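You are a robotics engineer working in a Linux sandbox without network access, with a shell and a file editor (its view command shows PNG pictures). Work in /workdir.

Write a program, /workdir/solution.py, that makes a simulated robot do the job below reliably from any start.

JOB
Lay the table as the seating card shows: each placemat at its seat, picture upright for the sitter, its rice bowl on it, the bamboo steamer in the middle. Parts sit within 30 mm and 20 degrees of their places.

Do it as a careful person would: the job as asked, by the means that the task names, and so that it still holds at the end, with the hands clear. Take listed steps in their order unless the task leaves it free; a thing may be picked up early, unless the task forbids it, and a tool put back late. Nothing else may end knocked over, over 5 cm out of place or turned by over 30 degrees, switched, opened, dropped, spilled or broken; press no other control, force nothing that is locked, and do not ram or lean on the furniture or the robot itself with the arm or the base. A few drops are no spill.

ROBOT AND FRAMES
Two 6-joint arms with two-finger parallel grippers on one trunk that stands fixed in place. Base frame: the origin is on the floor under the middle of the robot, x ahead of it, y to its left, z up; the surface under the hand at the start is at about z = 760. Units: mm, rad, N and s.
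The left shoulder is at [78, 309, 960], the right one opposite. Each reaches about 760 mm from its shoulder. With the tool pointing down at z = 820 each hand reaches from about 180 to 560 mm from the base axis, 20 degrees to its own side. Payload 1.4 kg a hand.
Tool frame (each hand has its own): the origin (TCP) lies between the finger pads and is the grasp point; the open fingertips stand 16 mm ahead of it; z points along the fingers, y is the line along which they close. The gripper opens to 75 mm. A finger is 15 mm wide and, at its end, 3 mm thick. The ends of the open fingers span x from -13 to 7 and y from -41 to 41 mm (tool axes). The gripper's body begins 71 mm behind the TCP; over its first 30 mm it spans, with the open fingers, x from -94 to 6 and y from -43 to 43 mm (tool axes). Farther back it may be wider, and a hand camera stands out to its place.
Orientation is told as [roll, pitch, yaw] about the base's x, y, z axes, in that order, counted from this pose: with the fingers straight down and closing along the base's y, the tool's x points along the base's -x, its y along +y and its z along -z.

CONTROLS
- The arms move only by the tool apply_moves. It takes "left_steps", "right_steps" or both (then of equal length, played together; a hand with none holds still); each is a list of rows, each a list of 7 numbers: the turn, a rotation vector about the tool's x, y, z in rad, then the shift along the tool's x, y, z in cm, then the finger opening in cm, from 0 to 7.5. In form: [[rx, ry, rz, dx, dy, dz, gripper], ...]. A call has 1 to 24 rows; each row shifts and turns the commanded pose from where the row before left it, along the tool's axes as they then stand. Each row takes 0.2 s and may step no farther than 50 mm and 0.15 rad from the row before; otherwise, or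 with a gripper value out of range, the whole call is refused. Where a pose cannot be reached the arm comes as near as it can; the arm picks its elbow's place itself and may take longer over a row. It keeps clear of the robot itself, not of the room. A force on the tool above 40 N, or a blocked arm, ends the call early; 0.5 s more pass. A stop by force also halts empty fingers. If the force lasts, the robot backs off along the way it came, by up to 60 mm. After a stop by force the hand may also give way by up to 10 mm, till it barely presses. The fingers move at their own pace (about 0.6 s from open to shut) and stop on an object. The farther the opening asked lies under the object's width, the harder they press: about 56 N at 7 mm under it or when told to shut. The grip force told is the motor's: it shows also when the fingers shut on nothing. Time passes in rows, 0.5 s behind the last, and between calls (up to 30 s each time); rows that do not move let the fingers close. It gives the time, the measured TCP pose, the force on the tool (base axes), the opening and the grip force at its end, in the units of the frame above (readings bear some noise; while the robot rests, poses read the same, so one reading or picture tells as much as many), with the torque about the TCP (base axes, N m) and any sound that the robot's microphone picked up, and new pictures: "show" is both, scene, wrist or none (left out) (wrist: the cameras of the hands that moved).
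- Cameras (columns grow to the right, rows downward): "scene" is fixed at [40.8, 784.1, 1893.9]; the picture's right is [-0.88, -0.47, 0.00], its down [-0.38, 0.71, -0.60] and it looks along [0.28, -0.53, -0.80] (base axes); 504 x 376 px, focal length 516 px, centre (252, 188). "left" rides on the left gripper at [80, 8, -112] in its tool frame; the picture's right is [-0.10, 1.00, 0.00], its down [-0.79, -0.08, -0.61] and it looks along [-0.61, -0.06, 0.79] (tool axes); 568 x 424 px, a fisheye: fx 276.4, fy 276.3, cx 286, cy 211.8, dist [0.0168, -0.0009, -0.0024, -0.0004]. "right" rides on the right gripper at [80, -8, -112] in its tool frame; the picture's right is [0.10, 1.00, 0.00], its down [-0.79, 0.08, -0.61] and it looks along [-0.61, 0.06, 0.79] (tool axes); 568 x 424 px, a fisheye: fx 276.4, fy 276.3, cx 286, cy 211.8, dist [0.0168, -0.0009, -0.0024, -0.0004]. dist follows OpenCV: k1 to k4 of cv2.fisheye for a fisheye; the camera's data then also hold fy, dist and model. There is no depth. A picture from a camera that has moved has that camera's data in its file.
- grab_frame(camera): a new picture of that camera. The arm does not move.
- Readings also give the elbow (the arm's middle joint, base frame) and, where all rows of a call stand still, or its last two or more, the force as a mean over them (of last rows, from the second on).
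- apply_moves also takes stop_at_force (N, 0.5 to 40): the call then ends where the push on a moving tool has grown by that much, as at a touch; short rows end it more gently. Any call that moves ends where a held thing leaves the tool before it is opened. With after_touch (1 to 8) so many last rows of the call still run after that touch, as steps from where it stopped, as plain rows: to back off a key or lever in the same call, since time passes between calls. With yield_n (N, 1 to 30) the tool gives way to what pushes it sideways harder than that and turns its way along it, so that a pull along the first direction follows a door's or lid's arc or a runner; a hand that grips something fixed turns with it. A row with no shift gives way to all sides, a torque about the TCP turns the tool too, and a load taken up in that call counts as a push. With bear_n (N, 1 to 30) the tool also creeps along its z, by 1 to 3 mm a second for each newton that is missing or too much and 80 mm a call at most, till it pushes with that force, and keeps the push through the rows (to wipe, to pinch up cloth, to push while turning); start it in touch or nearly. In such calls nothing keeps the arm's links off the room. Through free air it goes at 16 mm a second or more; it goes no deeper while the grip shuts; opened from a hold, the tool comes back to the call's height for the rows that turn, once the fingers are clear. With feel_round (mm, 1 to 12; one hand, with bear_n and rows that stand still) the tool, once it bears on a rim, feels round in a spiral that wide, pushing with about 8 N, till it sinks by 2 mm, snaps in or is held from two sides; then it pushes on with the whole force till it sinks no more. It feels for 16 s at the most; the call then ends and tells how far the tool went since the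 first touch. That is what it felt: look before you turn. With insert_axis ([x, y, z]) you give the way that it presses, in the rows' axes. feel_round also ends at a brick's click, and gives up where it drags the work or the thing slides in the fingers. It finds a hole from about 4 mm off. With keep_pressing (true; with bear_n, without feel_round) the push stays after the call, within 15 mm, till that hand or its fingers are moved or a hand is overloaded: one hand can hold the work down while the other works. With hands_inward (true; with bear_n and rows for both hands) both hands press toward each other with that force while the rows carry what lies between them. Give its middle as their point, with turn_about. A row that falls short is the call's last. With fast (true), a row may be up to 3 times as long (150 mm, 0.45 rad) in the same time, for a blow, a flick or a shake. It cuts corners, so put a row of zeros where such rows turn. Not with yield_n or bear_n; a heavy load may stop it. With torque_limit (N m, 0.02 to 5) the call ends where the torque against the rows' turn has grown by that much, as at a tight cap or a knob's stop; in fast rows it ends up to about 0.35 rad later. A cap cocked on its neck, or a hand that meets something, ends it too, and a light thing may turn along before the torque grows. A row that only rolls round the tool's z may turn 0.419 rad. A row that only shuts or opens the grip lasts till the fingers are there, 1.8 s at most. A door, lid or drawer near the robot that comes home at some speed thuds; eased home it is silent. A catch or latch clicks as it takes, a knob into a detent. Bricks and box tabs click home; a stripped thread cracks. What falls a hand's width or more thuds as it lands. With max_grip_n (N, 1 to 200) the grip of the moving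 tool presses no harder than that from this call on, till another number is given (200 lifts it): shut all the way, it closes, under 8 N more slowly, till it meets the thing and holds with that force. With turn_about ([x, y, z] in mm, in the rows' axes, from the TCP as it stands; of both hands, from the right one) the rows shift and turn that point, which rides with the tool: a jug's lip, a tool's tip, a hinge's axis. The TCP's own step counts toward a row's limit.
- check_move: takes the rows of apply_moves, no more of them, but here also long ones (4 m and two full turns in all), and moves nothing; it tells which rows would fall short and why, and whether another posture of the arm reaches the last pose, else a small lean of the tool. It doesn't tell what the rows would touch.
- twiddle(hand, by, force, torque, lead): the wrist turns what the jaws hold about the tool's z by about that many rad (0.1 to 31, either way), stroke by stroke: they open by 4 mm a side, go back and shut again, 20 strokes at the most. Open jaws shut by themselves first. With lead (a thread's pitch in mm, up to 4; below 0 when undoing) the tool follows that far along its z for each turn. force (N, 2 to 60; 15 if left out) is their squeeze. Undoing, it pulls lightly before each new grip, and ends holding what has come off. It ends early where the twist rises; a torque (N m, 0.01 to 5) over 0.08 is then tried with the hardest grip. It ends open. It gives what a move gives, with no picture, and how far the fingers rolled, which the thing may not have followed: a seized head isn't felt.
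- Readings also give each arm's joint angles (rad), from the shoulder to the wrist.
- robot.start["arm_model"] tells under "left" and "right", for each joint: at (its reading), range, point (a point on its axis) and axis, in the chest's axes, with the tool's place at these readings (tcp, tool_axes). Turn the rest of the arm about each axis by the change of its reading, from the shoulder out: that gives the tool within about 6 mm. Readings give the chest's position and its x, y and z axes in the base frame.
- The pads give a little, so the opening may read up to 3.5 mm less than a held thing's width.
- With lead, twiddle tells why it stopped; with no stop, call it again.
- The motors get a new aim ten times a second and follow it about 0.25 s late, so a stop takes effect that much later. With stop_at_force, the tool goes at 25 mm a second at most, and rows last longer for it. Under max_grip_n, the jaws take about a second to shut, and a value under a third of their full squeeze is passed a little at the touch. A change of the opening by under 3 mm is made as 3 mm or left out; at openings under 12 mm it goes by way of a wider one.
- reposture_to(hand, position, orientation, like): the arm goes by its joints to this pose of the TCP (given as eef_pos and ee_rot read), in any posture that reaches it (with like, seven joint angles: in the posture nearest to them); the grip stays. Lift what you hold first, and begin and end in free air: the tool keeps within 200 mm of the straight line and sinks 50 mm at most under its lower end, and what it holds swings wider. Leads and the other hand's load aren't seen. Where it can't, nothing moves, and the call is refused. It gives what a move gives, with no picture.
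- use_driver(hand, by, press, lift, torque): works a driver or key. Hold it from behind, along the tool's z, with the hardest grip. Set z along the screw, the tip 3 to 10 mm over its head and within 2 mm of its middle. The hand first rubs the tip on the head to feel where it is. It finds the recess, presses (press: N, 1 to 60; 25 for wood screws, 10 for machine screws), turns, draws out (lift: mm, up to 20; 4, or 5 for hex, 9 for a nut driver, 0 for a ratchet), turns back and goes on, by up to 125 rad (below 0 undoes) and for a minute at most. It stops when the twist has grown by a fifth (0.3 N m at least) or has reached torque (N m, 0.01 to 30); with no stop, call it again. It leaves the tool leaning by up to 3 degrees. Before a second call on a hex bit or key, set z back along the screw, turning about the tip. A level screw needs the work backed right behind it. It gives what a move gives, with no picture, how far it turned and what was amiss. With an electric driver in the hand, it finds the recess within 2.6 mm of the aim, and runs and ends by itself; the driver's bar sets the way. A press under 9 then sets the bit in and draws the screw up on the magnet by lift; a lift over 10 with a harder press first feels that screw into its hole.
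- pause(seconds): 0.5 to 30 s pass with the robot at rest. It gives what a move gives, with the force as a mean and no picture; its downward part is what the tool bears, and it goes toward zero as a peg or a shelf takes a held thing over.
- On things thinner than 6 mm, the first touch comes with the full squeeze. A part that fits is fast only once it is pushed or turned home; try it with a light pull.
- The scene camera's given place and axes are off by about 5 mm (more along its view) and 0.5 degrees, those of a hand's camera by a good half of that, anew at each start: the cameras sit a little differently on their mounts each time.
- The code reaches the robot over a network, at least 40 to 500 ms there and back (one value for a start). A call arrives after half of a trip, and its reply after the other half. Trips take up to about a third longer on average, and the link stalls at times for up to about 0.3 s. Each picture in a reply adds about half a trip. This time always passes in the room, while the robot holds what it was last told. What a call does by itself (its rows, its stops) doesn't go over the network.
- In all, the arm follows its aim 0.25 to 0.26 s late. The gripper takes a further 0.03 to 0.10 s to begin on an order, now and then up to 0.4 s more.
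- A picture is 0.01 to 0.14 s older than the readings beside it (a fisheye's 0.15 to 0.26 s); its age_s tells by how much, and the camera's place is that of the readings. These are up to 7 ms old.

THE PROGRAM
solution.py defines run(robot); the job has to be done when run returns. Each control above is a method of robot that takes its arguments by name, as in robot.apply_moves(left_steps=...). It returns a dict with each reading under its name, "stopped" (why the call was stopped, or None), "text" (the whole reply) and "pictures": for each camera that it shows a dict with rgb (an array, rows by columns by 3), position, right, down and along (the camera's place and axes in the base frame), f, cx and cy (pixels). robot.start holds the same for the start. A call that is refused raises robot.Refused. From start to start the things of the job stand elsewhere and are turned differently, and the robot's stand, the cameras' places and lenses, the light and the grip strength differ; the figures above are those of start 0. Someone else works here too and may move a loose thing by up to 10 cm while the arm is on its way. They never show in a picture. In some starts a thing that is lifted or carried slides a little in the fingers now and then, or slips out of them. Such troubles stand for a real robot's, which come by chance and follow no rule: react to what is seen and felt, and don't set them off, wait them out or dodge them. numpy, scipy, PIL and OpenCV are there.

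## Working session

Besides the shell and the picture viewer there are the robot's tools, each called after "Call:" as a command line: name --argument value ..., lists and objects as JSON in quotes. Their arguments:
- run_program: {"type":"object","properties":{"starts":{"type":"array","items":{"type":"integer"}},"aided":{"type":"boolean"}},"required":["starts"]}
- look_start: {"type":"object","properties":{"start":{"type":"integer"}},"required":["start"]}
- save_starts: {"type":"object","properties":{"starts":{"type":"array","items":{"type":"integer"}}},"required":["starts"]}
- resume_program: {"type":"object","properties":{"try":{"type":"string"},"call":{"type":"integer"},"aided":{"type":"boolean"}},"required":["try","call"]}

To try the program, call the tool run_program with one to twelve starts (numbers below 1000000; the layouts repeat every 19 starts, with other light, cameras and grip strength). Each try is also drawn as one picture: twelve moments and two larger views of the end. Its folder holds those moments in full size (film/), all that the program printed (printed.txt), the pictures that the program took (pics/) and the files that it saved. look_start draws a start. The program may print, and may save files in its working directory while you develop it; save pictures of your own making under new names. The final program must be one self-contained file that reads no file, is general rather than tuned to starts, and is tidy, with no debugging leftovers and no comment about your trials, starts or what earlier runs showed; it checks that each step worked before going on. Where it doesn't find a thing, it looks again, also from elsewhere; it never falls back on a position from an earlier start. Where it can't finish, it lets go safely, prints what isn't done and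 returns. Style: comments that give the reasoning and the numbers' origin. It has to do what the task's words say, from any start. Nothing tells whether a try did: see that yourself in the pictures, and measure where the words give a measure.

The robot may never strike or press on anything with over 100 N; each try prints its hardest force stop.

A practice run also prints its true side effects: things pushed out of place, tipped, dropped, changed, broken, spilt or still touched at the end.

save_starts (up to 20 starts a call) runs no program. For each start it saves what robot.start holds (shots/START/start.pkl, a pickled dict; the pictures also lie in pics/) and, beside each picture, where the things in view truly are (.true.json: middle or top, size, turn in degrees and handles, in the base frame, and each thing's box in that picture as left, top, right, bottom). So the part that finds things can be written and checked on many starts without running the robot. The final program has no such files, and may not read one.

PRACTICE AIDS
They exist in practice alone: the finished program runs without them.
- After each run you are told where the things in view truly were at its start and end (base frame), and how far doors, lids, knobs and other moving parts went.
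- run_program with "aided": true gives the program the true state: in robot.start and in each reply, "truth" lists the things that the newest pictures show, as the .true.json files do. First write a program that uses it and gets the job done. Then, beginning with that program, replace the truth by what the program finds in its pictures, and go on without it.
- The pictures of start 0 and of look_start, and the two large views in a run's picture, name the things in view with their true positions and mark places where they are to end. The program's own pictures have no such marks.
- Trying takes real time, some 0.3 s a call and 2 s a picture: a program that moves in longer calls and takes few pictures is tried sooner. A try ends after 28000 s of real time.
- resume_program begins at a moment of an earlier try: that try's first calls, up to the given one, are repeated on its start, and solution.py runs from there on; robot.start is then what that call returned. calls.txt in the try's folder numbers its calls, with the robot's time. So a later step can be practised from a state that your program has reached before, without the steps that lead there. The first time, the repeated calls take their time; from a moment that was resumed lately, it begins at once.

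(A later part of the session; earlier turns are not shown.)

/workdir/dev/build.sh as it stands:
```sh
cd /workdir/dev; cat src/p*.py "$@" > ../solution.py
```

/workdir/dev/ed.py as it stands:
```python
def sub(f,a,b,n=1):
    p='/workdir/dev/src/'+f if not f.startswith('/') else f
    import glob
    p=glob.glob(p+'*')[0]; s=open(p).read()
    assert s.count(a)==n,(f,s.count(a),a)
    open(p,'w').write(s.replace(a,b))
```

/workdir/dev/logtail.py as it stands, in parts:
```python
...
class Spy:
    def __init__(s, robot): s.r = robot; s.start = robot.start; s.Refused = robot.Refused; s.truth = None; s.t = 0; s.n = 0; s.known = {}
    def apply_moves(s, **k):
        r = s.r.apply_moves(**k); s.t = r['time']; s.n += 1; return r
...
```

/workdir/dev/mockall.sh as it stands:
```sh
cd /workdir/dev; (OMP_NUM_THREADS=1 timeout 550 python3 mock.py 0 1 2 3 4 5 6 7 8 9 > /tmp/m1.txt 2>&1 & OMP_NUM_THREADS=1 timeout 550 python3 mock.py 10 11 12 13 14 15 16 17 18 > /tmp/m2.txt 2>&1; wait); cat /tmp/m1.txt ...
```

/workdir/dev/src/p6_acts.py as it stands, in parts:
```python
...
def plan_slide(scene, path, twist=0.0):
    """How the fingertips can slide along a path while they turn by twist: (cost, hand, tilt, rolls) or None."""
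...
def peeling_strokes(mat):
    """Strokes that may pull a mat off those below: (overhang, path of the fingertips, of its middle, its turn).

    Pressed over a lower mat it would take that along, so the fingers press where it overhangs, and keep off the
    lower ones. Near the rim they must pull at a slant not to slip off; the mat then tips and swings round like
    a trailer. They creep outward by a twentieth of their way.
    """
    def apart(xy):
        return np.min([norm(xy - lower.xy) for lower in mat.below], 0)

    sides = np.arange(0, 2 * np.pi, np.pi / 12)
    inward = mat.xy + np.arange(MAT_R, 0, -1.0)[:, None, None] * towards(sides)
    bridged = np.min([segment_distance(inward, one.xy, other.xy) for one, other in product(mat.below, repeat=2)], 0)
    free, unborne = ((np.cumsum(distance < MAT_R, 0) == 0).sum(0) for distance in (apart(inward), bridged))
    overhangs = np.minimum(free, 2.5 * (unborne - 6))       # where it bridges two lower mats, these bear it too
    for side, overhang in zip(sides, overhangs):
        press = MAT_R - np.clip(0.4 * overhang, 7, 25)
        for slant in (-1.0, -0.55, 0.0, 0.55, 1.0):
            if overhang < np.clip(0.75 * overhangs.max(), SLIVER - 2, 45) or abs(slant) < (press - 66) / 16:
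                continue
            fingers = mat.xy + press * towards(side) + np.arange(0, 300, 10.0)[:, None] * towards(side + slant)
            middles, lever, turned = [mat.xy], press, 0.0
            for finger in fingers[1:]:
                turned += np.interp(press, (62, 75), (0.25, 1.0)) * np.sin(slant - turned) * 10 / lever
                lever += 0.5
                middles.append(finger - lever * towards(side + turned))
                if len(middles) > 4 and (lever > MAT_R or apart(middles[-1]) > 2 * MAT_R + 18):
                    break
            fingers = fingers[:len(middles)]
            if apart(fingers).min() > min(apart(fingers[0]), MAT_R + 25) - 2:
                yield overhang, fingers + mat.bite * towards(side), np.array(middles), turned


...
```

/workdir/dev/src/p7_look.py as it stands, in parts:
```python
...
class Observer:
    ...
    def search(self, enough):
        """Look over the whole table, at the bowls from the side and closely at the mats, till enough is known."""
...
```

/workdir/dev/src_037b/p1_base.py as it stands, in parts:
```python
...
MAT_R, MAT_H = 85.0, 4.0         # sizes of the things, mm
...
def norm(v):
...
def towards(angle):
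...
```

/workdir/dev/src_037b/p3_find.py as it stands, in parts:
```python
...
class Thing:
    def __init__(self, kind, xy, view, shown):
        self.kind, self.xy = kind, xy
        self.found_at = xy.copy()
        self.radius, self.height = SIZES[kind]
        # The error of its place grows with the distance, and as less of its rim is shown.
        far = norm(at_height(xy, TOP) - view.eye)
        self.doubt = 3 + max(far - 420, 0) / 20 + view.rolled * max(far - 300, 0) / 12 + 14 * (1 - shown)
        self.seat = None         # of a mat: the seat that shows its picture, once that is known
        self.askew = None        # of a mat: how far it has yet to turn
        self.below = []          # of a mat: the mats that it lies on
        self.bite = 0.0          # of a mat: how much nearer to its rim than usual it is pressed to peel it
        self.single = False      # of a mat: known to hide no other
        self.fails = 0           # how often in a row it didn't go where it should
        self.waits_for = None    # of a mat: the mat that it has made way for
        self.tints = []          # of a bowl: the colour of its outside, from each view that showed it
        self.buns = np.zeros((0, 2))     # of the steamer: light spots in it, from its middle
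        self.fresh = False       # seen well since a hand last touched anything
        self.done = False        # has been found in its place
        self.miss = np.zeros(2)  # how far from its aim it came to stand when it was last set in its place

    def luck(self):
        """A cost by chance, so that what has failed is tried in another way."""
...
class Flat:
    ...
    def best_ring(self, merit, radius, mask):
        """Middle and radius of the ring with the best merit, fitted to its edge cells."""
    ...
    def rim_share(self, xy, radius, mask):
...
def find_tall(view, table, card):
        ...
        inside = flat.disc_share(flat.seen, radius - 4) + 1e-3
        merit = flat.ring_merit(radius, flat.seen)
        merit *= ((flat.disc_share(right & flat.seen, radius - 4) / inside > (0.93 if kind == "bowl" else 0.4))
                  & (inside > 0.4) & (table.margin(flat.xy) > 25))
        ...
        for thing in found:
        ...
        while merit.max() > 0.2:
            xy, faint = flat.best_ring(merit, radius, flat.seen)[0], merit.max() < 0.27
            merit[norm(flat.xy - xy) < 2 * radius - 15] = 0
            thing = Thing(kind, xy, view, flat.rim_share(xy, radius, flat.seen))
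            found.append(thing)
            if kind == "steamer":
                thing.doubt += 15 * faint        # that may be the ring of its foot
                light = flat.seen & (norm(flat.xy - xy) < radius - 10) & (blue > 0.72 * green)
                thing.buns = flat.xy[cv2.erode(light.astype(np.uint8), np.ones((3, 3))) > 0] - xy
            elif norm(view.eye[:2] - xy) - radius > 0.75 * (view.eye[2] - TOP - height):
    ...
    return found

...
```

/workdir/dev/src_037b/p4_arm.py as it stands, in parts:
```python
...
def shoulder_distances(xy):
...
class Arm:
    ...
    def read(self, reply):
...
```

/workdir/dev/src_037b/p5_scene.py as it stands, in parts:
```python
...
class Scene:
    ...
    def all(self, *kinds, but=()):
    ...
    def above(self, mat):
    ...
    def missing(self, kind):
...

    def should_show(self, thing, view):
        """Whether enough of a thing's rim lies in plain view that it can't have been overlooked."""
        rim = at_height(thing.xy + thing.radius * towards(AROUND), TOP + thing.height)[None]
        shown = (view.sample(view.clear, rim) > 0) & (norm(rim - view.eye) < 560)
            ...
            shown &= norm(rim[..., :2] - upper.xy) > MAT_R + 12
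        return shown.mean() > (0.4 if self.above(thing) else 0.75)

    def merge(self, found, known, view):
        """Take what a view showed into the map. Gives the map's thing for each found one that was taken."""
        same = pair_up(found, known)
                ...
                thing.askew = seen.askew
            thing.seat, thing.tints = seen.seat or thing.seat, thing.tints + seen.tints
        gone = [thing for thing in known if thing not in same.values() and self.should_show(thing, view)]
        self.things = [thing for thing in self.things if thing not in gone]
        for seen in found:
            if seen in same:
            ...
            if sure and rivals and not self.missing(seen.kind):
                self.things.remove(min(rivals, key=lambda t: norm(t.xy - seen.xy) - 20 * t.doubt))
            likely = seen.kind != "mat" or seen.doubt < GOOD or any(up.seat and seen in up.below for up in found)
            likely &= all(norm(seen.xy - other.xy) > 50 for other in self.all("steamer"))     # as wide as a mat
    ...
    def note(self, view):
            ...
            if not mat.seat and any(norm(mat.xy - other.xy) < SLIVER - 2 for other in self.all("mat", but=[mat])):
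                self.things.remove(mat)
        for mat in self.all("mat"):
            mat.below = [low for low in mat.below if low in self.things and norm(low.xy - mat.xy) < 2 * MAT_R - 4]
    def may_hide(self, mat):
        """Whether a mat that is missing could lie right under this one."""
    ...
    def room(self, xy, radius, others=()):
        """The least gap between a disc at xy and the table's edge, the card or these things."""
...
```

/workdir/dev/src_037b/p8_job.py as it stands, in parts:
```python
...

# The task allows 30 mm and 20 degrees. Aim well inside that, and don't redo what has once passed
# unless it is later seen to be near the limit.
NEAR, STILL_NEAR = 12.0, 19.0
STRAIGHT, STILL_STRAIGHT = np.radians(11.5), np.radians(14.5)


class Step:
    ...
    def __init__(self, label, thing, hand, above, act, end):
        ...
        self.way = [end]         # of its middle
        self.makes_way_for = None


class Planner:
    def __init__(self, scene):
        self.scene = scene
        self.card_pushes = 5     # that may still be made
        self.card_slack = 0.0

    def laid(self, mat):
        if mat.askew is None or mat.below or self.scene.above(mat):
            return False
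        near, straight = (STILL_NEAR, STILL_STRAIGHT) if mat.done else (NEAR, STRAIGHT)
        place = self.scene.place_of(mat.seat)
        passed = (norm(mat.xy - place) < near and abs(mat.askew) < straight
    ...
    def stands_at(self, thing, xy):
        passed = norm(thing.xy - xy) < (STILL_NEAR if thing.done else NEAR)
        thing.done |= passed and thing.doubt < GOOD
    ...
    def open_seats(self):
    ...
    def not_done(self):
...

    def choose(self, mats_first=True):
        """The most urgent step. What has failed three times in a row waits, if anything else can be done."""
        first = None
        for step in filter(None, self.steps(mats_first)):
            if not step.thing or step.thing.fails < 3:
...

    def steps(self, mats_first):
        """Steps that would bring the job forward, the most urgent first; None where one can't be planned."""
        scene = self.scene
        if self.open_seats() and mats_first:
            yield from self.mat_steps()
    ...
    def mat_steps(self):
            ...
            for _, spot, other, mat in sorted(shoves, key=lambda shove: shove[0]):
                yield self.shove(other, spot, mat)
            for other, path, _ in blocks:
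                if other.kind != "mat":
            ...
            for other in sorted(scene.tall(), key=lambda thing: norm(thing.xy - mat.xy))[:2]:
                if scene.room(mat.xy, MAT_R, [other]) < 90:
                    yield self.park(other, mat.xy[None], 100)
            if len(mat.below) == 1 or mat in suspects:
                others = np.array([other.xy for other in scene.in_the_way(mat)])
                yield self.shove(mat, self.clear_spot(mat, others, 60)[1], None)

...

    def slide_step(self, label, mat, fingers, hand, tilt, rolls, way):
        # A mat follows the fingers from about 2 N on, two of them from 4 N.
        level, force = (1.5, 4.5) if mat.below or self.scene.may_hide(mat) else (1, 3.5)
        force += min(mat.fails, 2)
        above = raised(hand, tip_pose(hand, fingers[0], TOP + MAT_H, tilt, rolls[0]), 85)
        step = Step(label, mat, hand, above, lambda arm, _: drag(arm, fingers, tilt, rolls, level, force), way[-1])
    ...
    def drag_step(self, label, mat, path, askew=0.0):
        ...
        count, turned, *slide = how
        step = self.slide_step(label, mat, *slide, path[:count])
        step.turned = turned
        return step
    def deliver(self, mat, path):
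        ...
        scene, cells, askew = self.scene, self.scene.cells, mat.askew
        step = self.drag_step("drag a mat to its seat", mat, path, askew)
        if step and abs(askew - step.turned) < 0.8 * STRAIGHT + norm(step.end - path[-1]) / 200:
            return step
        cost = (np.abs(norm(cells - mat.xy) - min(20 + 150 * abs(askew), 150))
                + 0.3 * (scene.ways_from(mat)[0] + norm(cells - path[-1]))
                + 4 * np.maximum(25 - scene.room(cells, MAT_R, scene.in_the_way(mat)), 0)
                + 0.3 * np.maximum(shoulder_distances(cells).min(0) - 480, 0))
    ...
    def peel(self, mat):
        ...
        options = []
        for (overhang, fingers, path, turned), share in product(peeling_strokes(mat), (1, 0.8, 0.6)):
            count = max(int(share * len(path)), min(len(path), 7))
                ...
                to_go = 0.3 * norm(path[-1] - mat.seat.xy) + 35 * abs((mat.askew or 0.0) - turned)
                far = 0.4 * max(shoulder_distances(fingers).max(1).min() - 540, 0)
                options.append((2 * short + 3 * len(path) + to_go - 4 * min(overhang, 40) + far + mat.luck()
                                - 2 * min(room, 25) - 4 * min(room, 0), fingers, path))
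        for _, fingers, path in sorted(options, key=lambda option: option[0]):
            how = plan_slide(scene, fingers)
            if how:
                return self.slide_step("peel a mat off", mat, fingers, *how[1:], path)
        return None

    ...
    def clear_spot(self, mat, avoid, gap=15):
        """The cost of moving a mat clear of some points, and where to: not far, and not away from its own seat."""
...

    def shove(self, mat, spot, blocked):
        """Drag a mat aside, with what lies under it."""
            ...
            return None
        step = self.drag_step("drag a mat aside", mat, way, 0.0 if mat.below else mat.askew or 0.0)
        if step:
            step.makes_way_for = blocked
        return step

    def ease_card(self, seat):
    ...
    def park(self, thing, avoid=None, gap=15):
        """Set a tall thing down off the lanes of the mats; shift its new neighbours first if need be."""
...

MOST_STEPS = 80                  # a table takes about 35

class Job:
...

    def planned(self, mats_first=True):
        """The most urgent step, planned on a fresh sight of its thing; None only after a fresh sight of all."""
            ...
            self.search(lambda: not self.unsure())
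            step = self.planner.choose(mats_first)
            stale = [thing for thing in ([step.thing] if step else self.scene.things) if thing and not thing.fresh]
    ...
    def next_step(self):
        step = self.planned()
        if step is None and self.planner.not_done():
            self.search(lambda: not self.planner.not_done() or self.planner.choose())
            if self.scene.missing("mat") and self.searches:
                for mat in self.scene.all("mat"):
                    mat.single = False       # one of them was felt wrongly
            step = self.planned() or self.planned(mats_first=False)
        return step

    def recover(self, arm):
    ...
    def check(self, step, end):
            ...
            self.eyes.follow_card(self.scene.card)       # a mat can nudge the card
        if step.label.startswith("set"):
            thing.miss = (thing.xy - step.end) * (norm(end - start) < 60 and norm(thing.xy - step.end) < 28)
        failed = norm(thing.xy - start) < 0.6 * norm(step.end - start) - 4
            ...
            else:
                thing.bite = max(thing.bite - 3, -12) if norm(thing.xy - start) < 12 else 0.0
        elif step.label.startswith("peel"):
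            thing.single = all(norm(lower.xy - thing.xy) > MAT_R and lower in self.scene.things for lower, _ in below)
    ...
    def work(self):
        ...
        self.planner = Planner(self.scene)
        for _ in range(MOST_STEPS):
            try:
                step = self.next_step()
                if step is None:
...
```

```bash
cd /workdir/dev; cat > e_57.py <<'EOF'
from ed import sub
# phantom bowls
sub('p3','''            xy, faint = flat.best_ring(merit, radius, flat.seen)[0], merit.max() < 0.27
            merit[norm(flat.xy - xy) < 2 * radius - 15] = 0
            thing = Thing(kind, xy, view, flat.rim_share(xy, radius, flat.seen))
            found.append(thing)
            if kind == "steamer":
                thing.doubt += 15 * faint        # that may be the ring of its foot
                light = flat.seen & (norm(flat.xy - xy) < radius - 10) & (blue > 0.72 * green)
''','''            xy, clearness = flat.best_ring(merit, radius, flat.seen)[0], merit.max()
            merit[norm(flat.xy - xy) < 2 * radius - 15] = 0
            within = flat.seen & (norm(flat.xy - xy) < radius - 10)
            if kind == "bowl" and clearness < 0.3 and (green[within] > 1.6 * np.median(green[within])).mean() > 0.1:
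                continue                         # a light face on a grey mat: a bowl is plain inside
            thing = Thing(kind, xy, view, flat.rim_share(xy, radius, flat.seen))
            found.append(thing)
            if kind == "steamer":
                thing.doubt += 15 * (clearness < 0.27)       # that may be the ring of its foot
                light = within & (blue > 0.72 * green)
''')
sub('p3','''        self.fails = 0           # how often in a row it didn't go where it should
''','''        self.fails = 0           # how often in a row it didn't go where it should
        self.arrivals = 0        # how often it has been brought all the way to its place
        self.overlooked = 0.0    # how much of its rim, summed up, should have shown since it was last found
''')
sub('p3','''        self.waits_for = None    # of a mat: the mat that it has made way for
''','''        self.waits_for = None    # the mat that it has made way for
''')
# phantom mats
sub('p5','''    def should_show(self, thing, view):
        """Whether enough of a thing's rim lies in plain view that it can't have been overlooked."""
''','''    def is_gone(self, thing, view):
        """Of a thing that wasn't found: whether so much of its rim lay in plain view that it can't be there."""
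''')
sub('p5','''        return shown.mean() > (0.4 if self.above(thing) else 0.75)
''','''        thing.overlooked += shown.mean()
        # A shadow can pass for a mat under others. Little of that ever shows, but it fails to show again and again.
        shadow = thing.kind == "mat" and not thing.seat and thing.overlooked > 0.5
        return shadow or shown.mean() > (0.4 if self.above(thing) else 0.75)
''')
sub('p5','''            thing.seat, thing.tints = seen.seat or thing.seat, thing.tints + seen.tints
        gone = [thing for thing in known if thing not in same.values() and self.should_show(thing, view)]
        self.things = [thing for thing in self.things if thing not in gone]
''','''            thing.seat, thing.tints, thing.overlooked = seen.seat or thing.seat, thing.tints + seen.tints, 0.0
        self.forget([thing for thing in known if thing not in same.values() and self.is_gone(thing, view)])
''')
sub('p5','''                self.things.remove(min(rivals, key=lambda t: norm(t.xy - seen.xy) - 20 * t.doubt))
''','''                self.forget([min(rivals, key=lambda t: norm(t.xy - seen.xy) - 20 * t.doubt)])
''')
sub('p5','''    def merge(self, found, known, view):
''','''    def forget(self, gone):
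        self.things = [thing for thing in self.things if thing not in gone]
        for thing in self.things:
            thing.below = [lower for lower in thing.below if lower not in gone]

    def merge(self, found, known, view):
''')
sub('p5','''                self.things.remove(mat)
''','''                self.forget([mat])
''')
# peel
sub('p6','''    """Strokes that may pull a mat off those below: (overhang, path of the fingertips, of its middle, its turn).

    Pressed over a lower mat it would take that along, so the fingers press where it overhangs, and keep off the
    lower ones. Near the rim they must pull at a slant not to slip off; the mat then tips and swings round like
    a trailer. They creep outward by a twentieth of their way.
''','''    """Strokes that may pull a mat off those below: (cost, path of the fingertips, of its middle, its turn).

    A lower mat comes along if it bears much of the push, so the fingers press near the rim where the mat overhangs,
    and keep off the lower ones. There they must pull at a slant not to slip off; the mat then tips and swings round
    like a trailer. They creep outward by a twentieth of their way.
''')
sub('p6','''        press = MAT_R - np.clip(0.4 * overhang, 7, 25)
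''','''        press = MAT_R - np.clip(0.4 * overhang, 7, 17)
        borne = (MAT_R - press) / max(apart(mat.xy + press * towards(side)) - press, 1)      # by the law of the lever
''')
sub('p6','abs(slant) < (press - 66) / 16','abs(slant) < (press - 68.5) / 11.5')
sub('p6','''                yield overhang, fingers + mat.bite * towards(side), np.array(middles), turned
''','''                yield 400 * borne - 4 * min(overhang, 40), fingers + mat.bite * towards(side), np.array(middles), turned
''')
sub('p8','''        for (overhang, fingers, path, turned), share in product(peeling_strokes(mat), (1, 0.8, 0.6)):''',
'''        for (cost, fingers, path, turned), share in product(peeling_strokes(mat), (1, 0.8, 0.6)):''')
sub('p8','''                far = 0.4 * max(shoulder_distances(fingers).max(1).min() - 540, 0)
                options.append((2 * short + 3 * len(path) + to_go - 4 * min(overhang, 40) + far + mat.luck()
                                - 2 * min(room, 25) - 4 * min(room, 0), fingers, path))
        for _, fingers, path in sorted(options, key=lambda option: option[0]):
            how = plan_slide(scene, fingers)
            if how:
                return self.slide_step("peel a mat off", mat, fingers, *how[1:], path)
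''','''                far = (0.4 * max(shoulder_distances(fingers).max(1).min() - 540, 0)
                       + 2 * max(shoulder_distances(path[-1]).min() - 550, 0))
                options.append((cost + 2 * short + 3 * len(path) + to_go + far + mat.luck()
                                - 2 * min(room, 25) - 4 * min(room, 0), fingers, path))
        force = 3.0 if mat.bite > 0 else 4.5 + min(mat.fails, 2)      # lightly, once a lower mat has come along
        for _, fingers, path in sorted(options, key=lambda option: option[0]):
            how = plan_slide(scene, fingers)
            if how:
                return self.slide_step("peel a mat off", mat, force, fingers, *how[1:], path)
''')
sub('p8','''    def slide_step(self, label, mat, fingers, hand, tilt, rolls, way):
        # A mat follows the fingers from about 2 N on, two of them from 4 N.
        level, force = (1.5, 4.5) if mat.below or self.scene.may_hide(mat) else (1, 3.5)
        force += min(mat.fails, 2)
''','''    def stacked(self, mat):
        return bool(mat.below or self.scene.may_hide(mat))

    def slide_step(self, label, mat, force, fingers, hand, tilt, rolls, way):
        level = 1.5 if self.stacked(mat) else 1
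''')
sub('p8','''        step = self.slide_step(label, mat, *slide, path[:count])
''','''        # A mat follows the fingers from about 2 N on, two of them from 4 N.
        step = self.slide_step(label, mat, 3.5 + self.stacked(mat) + min(mat.fails, 2), *slide, path[:count])
''')
sub('p8','''                thing.bite = max(thing.bite - 3, -12) if norm(thing.xy - start) < 12 else 0.0
''','''                thing.bite = max(thing.bite - 3, -12) if norm(thing.xy - start) < 12 else max(thing.bite, 0)
''')
# tolerance after repeated arrivals
sub('p8','''# The task allows 30 mm and 20 degrees. Aim well inside that, and don't redo what has once passed
# unless it is later seen to be near the limit.
NEAR, STILL_NEAR = 12.0, 19.0
STRAIGHT, STILL_STRAIGHT = np.radians(11.5), np.radians(14.5)
''','''# The task allows 30 mm and 20 degrees; the map is good to some 10 mm and 3 degrees.
NEAR, STILL_NEAR = 12.0, 19.0
STRAIGHT, STILL_STRAIGHT = np.radians(11.5), np.radians(14.5)


def allowed(thing):
    """How far off and how askew a thing may be: a bit more after each try, and most once it has passed."""
    ease = 1 if thing.done else np.clip((thing.arrivals - 1) / 5, 0, 1)
    return NEAR + ease * (STILL_NEAR - NEAR), STRAIGHT + ease * (STILL_STRAIGHT - STRAIGHT)
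''')
sub('p8','''        near, straight = (STILL_NEAR, STILL_STRAIGHT) if mat.done else (NEAR, STRAIGHT)
''','''        near, straight = allowed(mat)
''')
sub('p8','''norm(thing.xy - xy) < (STILL_NEAR if thing.done else NEAR)''','''norm(thing.xy - xy) < allowed(thing)[0]''')
sub('p8','''        self.makes_way_for = None
''','''        self.makes_way_for = None
        self.arrives = False     # whether the end is the thing's own place
''')
sub('p8','''        step = self.drag_step("drag a mat to its seat", mat, path, askew)
        if step and abs(askew - step.turned) < 0.8 * STRAIGHT + norm(step.end - path[-1]) / 200:
            return step
''','''        step = self.drag_step("drag a mat to its seat", mat, path, askew)
        if step:
            step.arrives = len(step.way) == len(path)
            if abs(askew - step.turned) < 0.8 * STRAIGHT + norm(step.end - path[-1]) / 200:
                return step
''')
sub('p8','''        if step:
            return step
        # Out of one''','''        if step:
            step.arrives = True
            return step
        # Out of one''')
sub('p8','''        if step.label.startswith("set"):
''','''        thing.arrivals += step.arrives
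        if step.arrives and thing.kind != "mat":
''')
# giving up on the mats
sub('p8','''        self.card_slack = 0.0
''','''        self.card_slack = 0.0
        self.mats_first = True   # till nothing more can be done for them
''')
sub('p8','def choose(self, mats_first=True):','def choose(self):')
sub('p8','self.steps(mats_first)','self.steps()')
sub('p8','def steps(self, mats_first):','def steps(self):')
sub('p8','if self.open_seats() and mats_first:','if self.open_seats() and self.mats_first:')
sub('p8','def planned(self, mats_first=True):','def planned(self):')
sub('p8','self.planner.choose(mats_first)','self.planner.choose()')
sub('p8','''        step = self.planned()
        if step is None and self.planner.not_done():
            self.search(lambda: not self.planner.not_done() or self.planner.choose())
            if self.scene.missing("mat") and self.searches:
                for mat in self.scene.all("mat"):
                    mat.single = False       # one of them was felt wrongly
            step = self.planned() or self.planned(mats_first=False)
        return step
''','''        """The next step. If there is none though the table isn't laid, doubt the map and look again."""
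        scene, planner = self.scene, self.planner
        step = self.planned()
        if step is None and planner.not_done():
            scene.forget([mat for mat in scene.all("mat") if not mat.seat])
            self.search(lambda: not planner.not_done() or not scene.missing("mat") and planner.choose())
            if scene.missing("mat") and self.searches:
                for mat in scene.all("mat"):
                    mat.single = False       # one of them was felt wrongly
            step = self.planned()
        if step is None and planner.open_seats() and planner.mats_first:
            planner.mats_first = False
            step = self.planned()
        return step
''')
sub('p8','''        for _ in range(MOST_STEPS):
            try:
''','''        for count in range(MOST_STEPS):
            self.planner.mats_first &= count < MOST_STEPS - 20
            try:
''')
sub('p8','MOST_STEPS = 80                  # a table takes about 35','MOST_STEPS = 90                  # a table takes about 35, a third of them for the bowls and the steamer')
sub('p8','''                if scene.room(mat.xy, MAT_R, [other]) < 90:
                    yield self.park(other, mat.xy[None], 100)
''','''                if norm(other.xy - mat.xy) < MAT_R + other.radius + 90 and other.waits_for is not mat:
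                    yield making_way(self.park(other, mat.xy[None], 100), mat)
''')
sub('p8','''                yield self.shove(other, spot, mat)
''','''                yield making_way(self.shove(other, spot), mat)
''')
sub('p8','''self.shove(mat, self.clear_spot(mat, others, 60)[1], None)''','''self.shove(mat, self.clear_spot(mat, others, 60)[1])''')
sub('p8','def shove(self, mat, spot, blocked):','def shove(self, mat, spot):')
sub('p8','''        step = self.drag_step("drag a mat aside", mat, way, 0.0 if mat.below else mat.askew or 0.0)
        if step:
            step.makes_way_for = blocked
        return step
''','''        return self.drag_step("drag a mat aside", mat, way, 0.0 if mat.below else mat.askew or 0.0)
''')
sub('p8','''class Planner:
''','''def making_way(step, mat):
    if step:
        step.makes_way_for = mat
    return step


class Planner:
''')
EOF
python3 e_57.py; cat mock.py | head -90
```

```text
import sys
exec(open('/workdir/dev/ds.py').read())
from mont import load
from tr import truth
import time
TABLES=pickle.load(open('tables.pkl','rb'))
PLAN = {"cat": (0, 245, -87, "white"), "rabbit": (-497, 11, -177, "green"), "dog": (497, 11, 3, "blue"), "pink": (-277, -142, 93, "white"), "brown": (277, -142, 93, "white")}
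TINT=dict(white=np.array([.34,.33,.33]),green=np.array([.26,.45,.28]),blue=np.array([.2,.3,.5]))
CARDS={0:dict(centre=[824,-24],yaw=-85),3:dict(centre=[769,-125],yaw=-89)}
if os.path.exists('cards.pkl'): CARDS=pickle.load(open('cards.pkl','rb'))
else:
  for s_,f in SURV.items():
    for e in pickle.load(open(f,'rb')):
        for t in e['truth'] or []:
            if 'card' in t['name']: CARDS[s_]=t
  pickle.dump(CARDS,open('cards.pkl','wb'))
def make(s):
    table=Table(TABLES[s]); seats=[]
    for n,(u,v,y,c) in PLAN.items():
        x=Seat(table.to_base(np.array([-v,-u],float)),n); x.heading=np.radians(y+87)+table.yaw; x.tint=TINT[c]; seats.append(x)
    T=truth(s); c=next((t for t in T if 'card' in t['name']),CARDS.get(s,dict(centre=list(table.to_base(np.array([240.,0]))),yaw=-87)))
    sc=Scene(table,Card(c['centre'][:2],np.radians(c['yaw']+90)),seats,table.to_base(np.array([-27.,0])))
    for t in T:
        xy=np.array(t['centre'][:2],float); kind=t['name'].split()[-1].replace('placemat','mat')
        if kind not in SIZES: continue
        th=Thing(kind,xy,NS(eye=at_height(xy,1000.),rolled=False),1); sc.things.append(th); th.z=t['centre'][2]
        if kind=='mat': th.seat=next(x for x in seats if x.picture==t['name'].split()[0]); th.askew=wrap(th.seat.heading-np.radians(t['yaw']+90))
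    bowls=sorted(sc.all('bowl'),key=lambda b:-b.xy[1])
    for b in bowls: b.tints=[TINT['white']]
    max(bowls[:3],key=lambda b:b.xy[1]-b.xy[0]).tints=[TINT['green']]; bowls[3].tints=[TINT['blue']]
    return Planner(sc)
def relate(sc):
    if not hasattr(sc,'true'): sc.true=sc.all('mat')
    for m in sc.true:
        m.cover=next((o for o in sc.true if o.z>m.z and norm(o.xy-m.xy)<17),None)
        if m.cover and m in sc.things: sc.things.remove(m)
        if not m.cover and m not in sc.things: sc.things.append(m)
    for m in sc.all('mat'): m.below=[o for o in sc.all('mat') if o.z<m.z and norm(o.xy-m.xy)<166]
    for m in sc.all('mat'):
        if not m.below and not any(o.cover is m for o in sc.true): m.z=762
def draw(sc,label):
    im=np.full((200,330,3),230,np.uint8); P=lambda xy:(int(165-xy[1]/4),int(240-xy[0]/4))
    cv2.polylines(im,[np.array([P(sc.table.to_base(np.array(c)*sc.table.size/2)) for c in ((1,1),(1,-1),(-1,-1),(-1,1))])],True,(0,0,200))
    cv2.line(im,P(sc.card.foot+170*sc.card.left),P(sc.card.foot-170*sc.card.left),(0,0,0),2)
    for s in sc.seats: cv2.circle(im,P(s.xy),21,(170,170,170))
    for t in sorted(sc.things,key=lambda t:t.z):
        cv2.circle(im,P(t.xy),int(t.radius/4),dict(mat=(200,200,120),bowl=(255,255,255),steamer=(80,160,200))[t.kind],-1); cv2.circle(im,P(t.xy),int(t.radius/4),(0,0,0))
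        if t.kind=='mat': cv2.putText(im,t.seat.picture[:2],P(t.xy),0,.4,(0,0,0))
    cv2.putText(im,label,(2,12),0,.38,(0,0,0)); return im
def sim(s,verbose=False,seed=0):
    rng=np.random.default_rng(seed); pl=make(s); sc=pl.scene; log=[]; ims=[]; t0=time.time()
    cap={}; G=globals()
    G['drag']=lambda arm,path,tilt,roll,level,depth: cap.update(k='drag')
    G['carry']=lambda *a: cap.update(k='carry',rise=a[3])
    G['skim']=lambda arm,mat,path,tilt,roll: cap.update(k='skim',d=unit(path[-1]-path[4]))
    G['push_card']=lambda *a: cap.update(k='card')
    for n in range(80):
        relate(sc); step=pl.choose()
        if not step: break
        ims.append(draw(sc,f"{n} {step.label[:30]} {step.hand[0]}"))
        step.act(None,np.zeros(2)); t=step.thing
        log.append({'drag':'d','carry':'C' if cap.get('rise',0)>50 else 'c','card':'K','skim':'M'}[cap['k']] if 'peel' not in step.label else 'p')
        if 'aside' in step.label: log[-1]='S'
        if 'turn a' in step.label: log[-1]='T'
        if 'park' in step.label: log[-1]={'c':'k','C':'H'}[log[-1]]
        if verbose: print(n,step.label,step.hand,t and (t.seat.picture if t.seat else t.kind),t and t.xy,t and step.end,t and t.seat and round(np.degrees(t.askew)),getattr(step,'info',''))
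        if cap['k']=='drag':
            tu=step.turned; d=(step.end-t.xy)*(1+.04*rng.normal())+rng.normal(0,3+12*abs(tu),2)
            if 'peel' in step.label: d*=rng.uniform(.5,1.05); tu=rng.normal(0,.3)
            else:
                for o in t.below+[o for o in sc.true if o.cover is t]: o.xy=o.xy+d
            if 'peel' in step.label: t.single=True
            t.xy=t.xy+d; t.askew=wrap(t.askew-rng.normal(0,.0003*norm(d))-tu*(1+.2*rng.normal()))
        elif cap['k']=='skim':
            t.single=t.z<764
            if not t.single: t.xy=t.xy+cap['d']*rng.uniform(25,60)
            else: log[-1]='m'
        elif cap['k']=='carry': t.xy=step.end+rng.normal(0,4,2)
        else: sc.card=step.end; pl.card_pushes-=1
        if t: t.done=False; t.waits_for=step.makes_way_for
    ims.append(draw(sc,'end'))
    print(s,len(log),''.join(log),pl.not_done() or 'ok','cardgap',[round(float(sc.card.gap(x.xy)-85)) for x in sc.seats[3:]],'%.0fs'%(time.time()-t0),flush=True)
    if verbose:
        ims=ims[:30]
        while len(ims)%5: ims.append(ims[0]*0)
        cv2.imwrite('a.png',np.vstack([np.hstack(ims[i:i+5]) for i in range(0,len(ims),5)]))
if __name__=='__main__':
    if sys.argv[1]=='v': sim(int(sys.argv[2]),True,int(sys.argv[3]) if len(sys.argv)>3 else 0)
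    else:
        for s in sys.argv[1:]: sim(int(s))
```

```bash
cd /workdir/dev; sh mockall.sh | cut -c1-200 | tail -40; sh build.sh logtail.py; sed -n 238,246p ../runs/038_start62/calls.txt | cut -c1-150
```

```text
0 26 kkkpMppdppdddSdddTddcccccc ok cardgap [65, 8] 3s
1 28 kkkKKpMppdppdddSddTdddcccccc ok cardgap [-17, 126] 4s
2 26 kkkppMpdppdddSddddddcccccc ok cardgap [-3, 60] 4s
3 27 kkkKKpMppdppdddSdddddcccccc ok cardgap [120, -6] 4s
4 28 kkkKKpMppdppdddSSddTddcccccc ok cardgap [-23, 133] 4s
5 32 kkkKKpppddmddMppSdSSddddddcccccc ok cardgap [54, -12] 8s
6 27 kkkppddmdMpppdpdTddddcccccc ok cardgap [28, 28] 4s
7 31 HkkppMpppdTdppddTdSddddddcccccc ok cardgap [28, 28] 6s
8 29 kkkKKpppddmTdMpppddddddcccccc ok cardgap [80, -6] 4s
9 27 kkkpMppddppdddSddddddcccccc ok cardgap [28, 28] 5s
10 24 kkkpMppdppdddSddddcccccc ok cardgap [52, -1] 4s
11 25 kkkpppddSdddpdppdddcccccc ok cardgap [28, 28] 4s
12 28 kkkKKppMppdppddddSddddcccccc ok cardgap [-11, 54] 5s
13 24 kkkpMppdppdddSddddCccccc ok cardgap [28, 28] 3s
14 31 kkkppMpppdTdppddTdSddTdddcccccc ok cardgap [28, 28] 4s
15 28 kkkKKppMppdppdddSdddTdcccccc ok cardgap [56, -11] 3s
16 37 kkkKKpkkkkppMpppddpdddTdSdTddddcccccc ok cardgap [124, -8] 9s
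17 30 kkkpMppddpppdddSddTdddTdcccccc ok cardgap [28, 28] 4s
18 29 HkkKpppddmddMppddpddTddcccccc ok cardgap [96, 0] 6s
238 417.7 s apply_moves
239 420.5 s apply_moves
240 420.6 s grab_frame
241 425.4 s apply_moves
242 425.4 s grab_frame
243 428.4 s apply_moves
244 428.5 s grab_frame
245 430.3 s apply_moves
246 431.7 s apply_moves
```

Call:
resume_program --try "038_start62" --call 242 --aided true

```text
start 62: the program ran to its end; ended at 426 s after 0 calls; force stops 0; side effects: none; picture: runs/039_start62/film.png
truly, at the start (base frame, mm): cat placemat middle [431.0, -40.0, 762.0], turned -35.0 degrees; rice bowl middle [249.0, 238.0, 789.0], turned 7.0 degrees; rabbit placemat middle [509.0, 134.0, 766.0], turned -165.0 degrees; rice bowl middle [302.0, 436.0, 789.0], turned -124.0 degrees; pink bear placemat middle [518.0, 134.0, 762.0], turned 80.0 degrees; rice bowl middle [479.0, 362.0, 789.0], turned -78.0 degrees; brown bear placemat middle [434.0, 42.0, 770.0], turned -173.0 degrees; rice bowl middle [300.0, -442.0, 789.0], turned -109.0 degrees; dog placemat middle [454.0, -30.0, 766.0], turned 40.0 degrees; rice bowl middle [268.0, -254.0, 789.0], turned -20.0 degrees; bamboo steamer middle [514.0, -339.0, 786.0], turned 137.0 degrees; seating card middle [707.0, -14.0, 874.0], turned -93.0 degrees
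truly, at the end (base frame, mm): cat placemat middle [433.0, -42.0, 762.0], turned -37.0 degrees; rice bowl middle [249.0, 238.0, 789.0], turned 7.0 degrees; rabbit placemat middle [526.0, 333.0, 765.0], turned -174.0 degrees; rice bowl middle [302.0, 436.0, 789.0], turned -124.0 degrees; pink bear placemat middle [513.0, 236.0, 762.0], turned 71.0 degrees; rice bowl middle [328.0, 570.0, 789.0], turned -45.0 degrees; brown bear placemat middle [296.0, 72.0, 762.0], turned 177.0 degrees; rice bowl middle [391.0, -513.0, 789.0], turned -88.0 degrees; dog placemat middle [534.0, -459.0, 762.0], turned 7.0 degrees; rice bowl middle [242.0, -133.0, 789.0], turned 1.0 degrees; bamboo steamer middle [332.0, -274.0, 786.0], turned 115.0 degrees; seating card middle [710.0, 9.0, 874.0], turned -95.0 degrees
raceback (most recent call last):
  File "solution.py", line 2048, in run
    try: _run(robot)
         ~~~~^^^^^^^
  File "solution.py", line 1982, in run
    job.work()
    ~~~~~~~~^^
  File "solution.py", line 1963, in work
    self.eyes.survey()
    ~~~~~~~~~~~~~~~~^^
  File "solution.py", line 1488, in survey
    table, views = self.survey_table()
                   ~~~~~~~~~~~~~~~~~^^
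  File "solution.py", line 1474, in survey_table
    views = [View(pictures["scene"])] + [View(pictures[hand], arm) for hand, arm in self.arms.items()]
                  ~~~~~~~~^^^^^^^^^
KeyError: 'scene'
```

```bash
cd /workdir/dev; python3 - <<'EOF'
s=open('logtail.py').read()
s=s.replace("s.truth = None; s.t = 0; s.n = 0; s.known = {}\n","""s.truth = None; s.t = 0; s.n = 0; s.known = {}; s.fix()
    def fix(s):
        if len(s.start.get('pictures', {})) < 3: s.start = s.r.apply_moves(left_steps=[[0] * 6 + [7.5]], right_steps=[[0] * 6 + [7.5]], show='both')
""")
open('logtail.py','w').write(s)
EOF
sh build.sh logtail.py
```

```text
(no output)
```

Call:
resume_program --try "038_start62" --call 242 --aided true

```text
start 62: the program ran to its end; ended at 1079 s after 380 calls; force stops 0; side effects: none; picture: runs/040_start62/film.png
truly, at the start (base frame, mm): cat placemat middle [431.0, -40.0, 762.0], turned -35.0 degrees; rice bowl middle [249.0, 238.0, 789.0], turned 7.0 degrees; rabbit placemat middle [509.0, 134.0, 766.0], turned -165.0 degrees; rice bowl middle [302.0, 436.0, 789.0], turned -124.0 degrees; pink bear placemat middle [518.0, 134.0, 762.0], turned 80.0 degrees; rice bowl middle [479.0, 362.0, 789.0], turned -78.0 degrees; brown bear placemat middle [434.0, 42.0, 770.0], turned -173.0 degrees; rice bowl middle [300.0, -442.0, 789.0], turned -109.0 degrees; dog placemat middle [454.0, -30.0, 766.0], turned 40.0 degrees; rice bowl middle [268.0, -254.0, 789.0], turned -20.0 degrees; bamboo steamer middle [514.0, -339.0, 786.0], turned 137.0 degrees; seating card middle [707.0, -14.0, 874.0], turned -93.0 degrees
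truly, at the end (base frame, mm): cat placemat middle [283.0, 26.0, 762.0], turned -92.0 degrees; rice bowl middle [277.0, 27.0, 793.0], turned -63.0 degrees; rabbit placemat middle [474.0, 529.0, 762.0], turned -175.0 degrees; rice bowl middle [468.0, 527.0, 793.0], turned -153.0 degrees; pink bear placemat middle [655.0, 326.0, 762.0], turned 95.0 degrees; rice bowl middle [644.0, 326.0, 793.0], turned -178.0 degrees; brown bear placemat middle [674.0, -241.0, 762.0], turned 90.0 degrees; rice bowl middle [672.0, -241.0, 793.0], turned -98.0 degrees; dog placemat middle [533.0, -460.0, 762.0], turned 8.0 degrees; rice bowl middle [530.0, -450.0, 793.0], turned -11.0 degrees; bamboo steamer middle [504.0, 33.0, 786.0], turned 31.0 degrees
Could not set a bowl in its place: left arm: stopped in row 1 (left hand): the held thing left the tool; the commanded pose is now the measured one
The table is laid.
steps 22 time 1079 looks 66 cpu 75
```

```bash
cd /workdir; python3 dev/brief.py runs/040_start62 0 30 | cut -c1-250
```

```text
table [515 39] 3.85 [700 1238] [[0, 1, 2, 3], [0, 2], [1, 2], [0, 3], [0, 1], [0, 1], [0]]
card [-11 496 -240 1 -11 -494 144 276 143 -276] [-26 -0] [5 5 11 9 9]
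card view left 470 [0, 1] (([707, 10]), -4.85) True
MAP bowl[244 229] bowl[291 429] bowl[249 -134] rabbit[523 333]a-3/1 pink[515 238]a21 brown[294 72] steamer[328 -275] bowl[390 -511] cat[430 -44]a-51 dog[533 -457]a-3 bowl[329 570] bias [-0 -0 -2 -2 0 2] [1 0 -0 0 1 3]

0 c13 t448 card r card to (([709, 23]), -5.92)  => 
   card (([708, 17]), -5.14) expected [709 23] -5.92 #7 l
1 c28 t485 peel l rabbit[521 335]a-3/1 to [521 430] rho 68 tilt 0.20 => #9 l rabbit[527 427]a-0d[5 -2]
2 c40 t505 drag l rabbit[527 427]a-0 to [471 533] turn 2 rho 35 tilt 0.25 => #11 l rabbit[475 529]a-3d[4 -4]
3 c53 t525 drag l pink[517 239]a21 to [641 324] turn 19 rho 64 tilt 0.35 => #13 l pink[625 319]a-3d[-15 -5]
4 c67 t547 drag l pink[625 319]a-3 to [641 324] turn -1 rho 75 tilt 0.25 => #15 l pink[652 328]a-0d[11 4] #16 l bowl[241 -142]d[-8 -7]
5 c82 t569 aside l brown[294 67] to [417 154] turn -0 rho 0 tilt 0.00 => #18 l
6 c98 t594 drag r cat[430 -45]a-48 to [276 24] turn -40 rho 75 tilt 0.00 => #20 r bowl[243 252]d[-3 20] brown[417 165]a-87d[1 8] cat[272 35]a-18d[-4 11]
7 c113 t620 TURN r cat[272 35]a-18 to [328 -2] turn -16 rho 75 tilt 0.20 => #22 r cat[334 -10]a-6d[6 -8]
8 c125 t637 drag l cat[334 -10]a-6 to [276 24] turn -4 rho 64 tilt 0.20 => #24 l
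9 c139 t661 drag r brown[417 159]a-87 to [522 -213] turn -63 rho 64 tilt 0.60 => #26 r brown[518 -238]d[-4 -25] #27 r bowl[240 -128]d[-0 11] brown[518 -238]a-42d[0 0]
10 c162 t702 drag r brown[518 -238]a-42 to [619 -273] turn -27 rho 75 tilt 0.45 => #29 r brown[629 -270]a-21d[10 4]
11 c175 t723 TURN r brown[629 -270]a-21 to [555 -258] turn -19 rho 75 tilt 0.00 => #31 r brown[543 -287]a21d[-12 -30]
12 c188 t743 drag r brown[543 -287]a21 to [670 -239] turn 18 rho 52 tilt 0.50 => #33 r brown[666 -247]a3d[-4 -8] 
   card (([708, 17]), -5.04) expected [708 17] -5.14
13 c205 t771 drag r brown[666 -247]a3 to [670 -239] turn -0 rho 52 tilt 0.35 => #36 r brown[673 -239]a3d[3 -0] 
   card (([708, 16]), -5.04) expected [708 17] -5.04 #38 r
14 c225 t805 park r bowl[241 -127] to [267 -437]  => h [-1 1] #40 r #41 l bowl[245 233]d[2 -13] cat[279 20]a6d[0 -12]
15 c245 t845 set r bowl[390 -510] to [675 -233]  => h [-4 -3] #43 r #44 l
16 c266 t885 set l bowl[326 567] to [647 325]  => h [2 4] #46 l #47 r
17 c285 t918 set r bowl[269 -435] to [535 -456]  => h [-7 2] #49 r bowl[531 -447]d[-4 9] #50 l
18 c304 t951 set l bowl[299 434] to [470 531]  => h [2 1] #52 l #53 l
19 c322 t980 set l bowl[245 232] to [277 21]  => h [-2 0] 
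   HINDERED ['time: 991.9', "left joints allow a turn about the tool's z of: [1.39, -2.96]", 'stopped in row 1 (left hand): the held thing left the tool; the commanded pose is now the measured one'] [281 271 804] [278 272 808] [-4 20 112 191 -13 39] 
20 c331 t995 set l bowl[253 218] to [277 21]  => h [-7 0] #57 l #58 r
21 c350 t1028 set r steamer[331 -274] to [497 38]  => h [-0 1] #60 r #61 r cat[279 30]a6d[0 9] #62 r #63 r #64 l #65 l 
   END bowl[274 35] bowl[468 526] bowl[530 -447] rabbit[472 528]a-3 pink[652 326]a-3 brown[672 -238]a3 steamer[500 36] bowl[670 -239] cat[279 30]a6 dog[532 -457]a-3 bowl[641 326] 
   GOALS {'rabbit': [471.0, 533.0], 'cat': [276.0, 24.0], 'dog': [538.0, -454.0], 'pink': [641.0, 324.0], 'brown': [677.0, -227.0]} middle [489 37] table [515 39] 3.85 card [707 10] [708 16]
```

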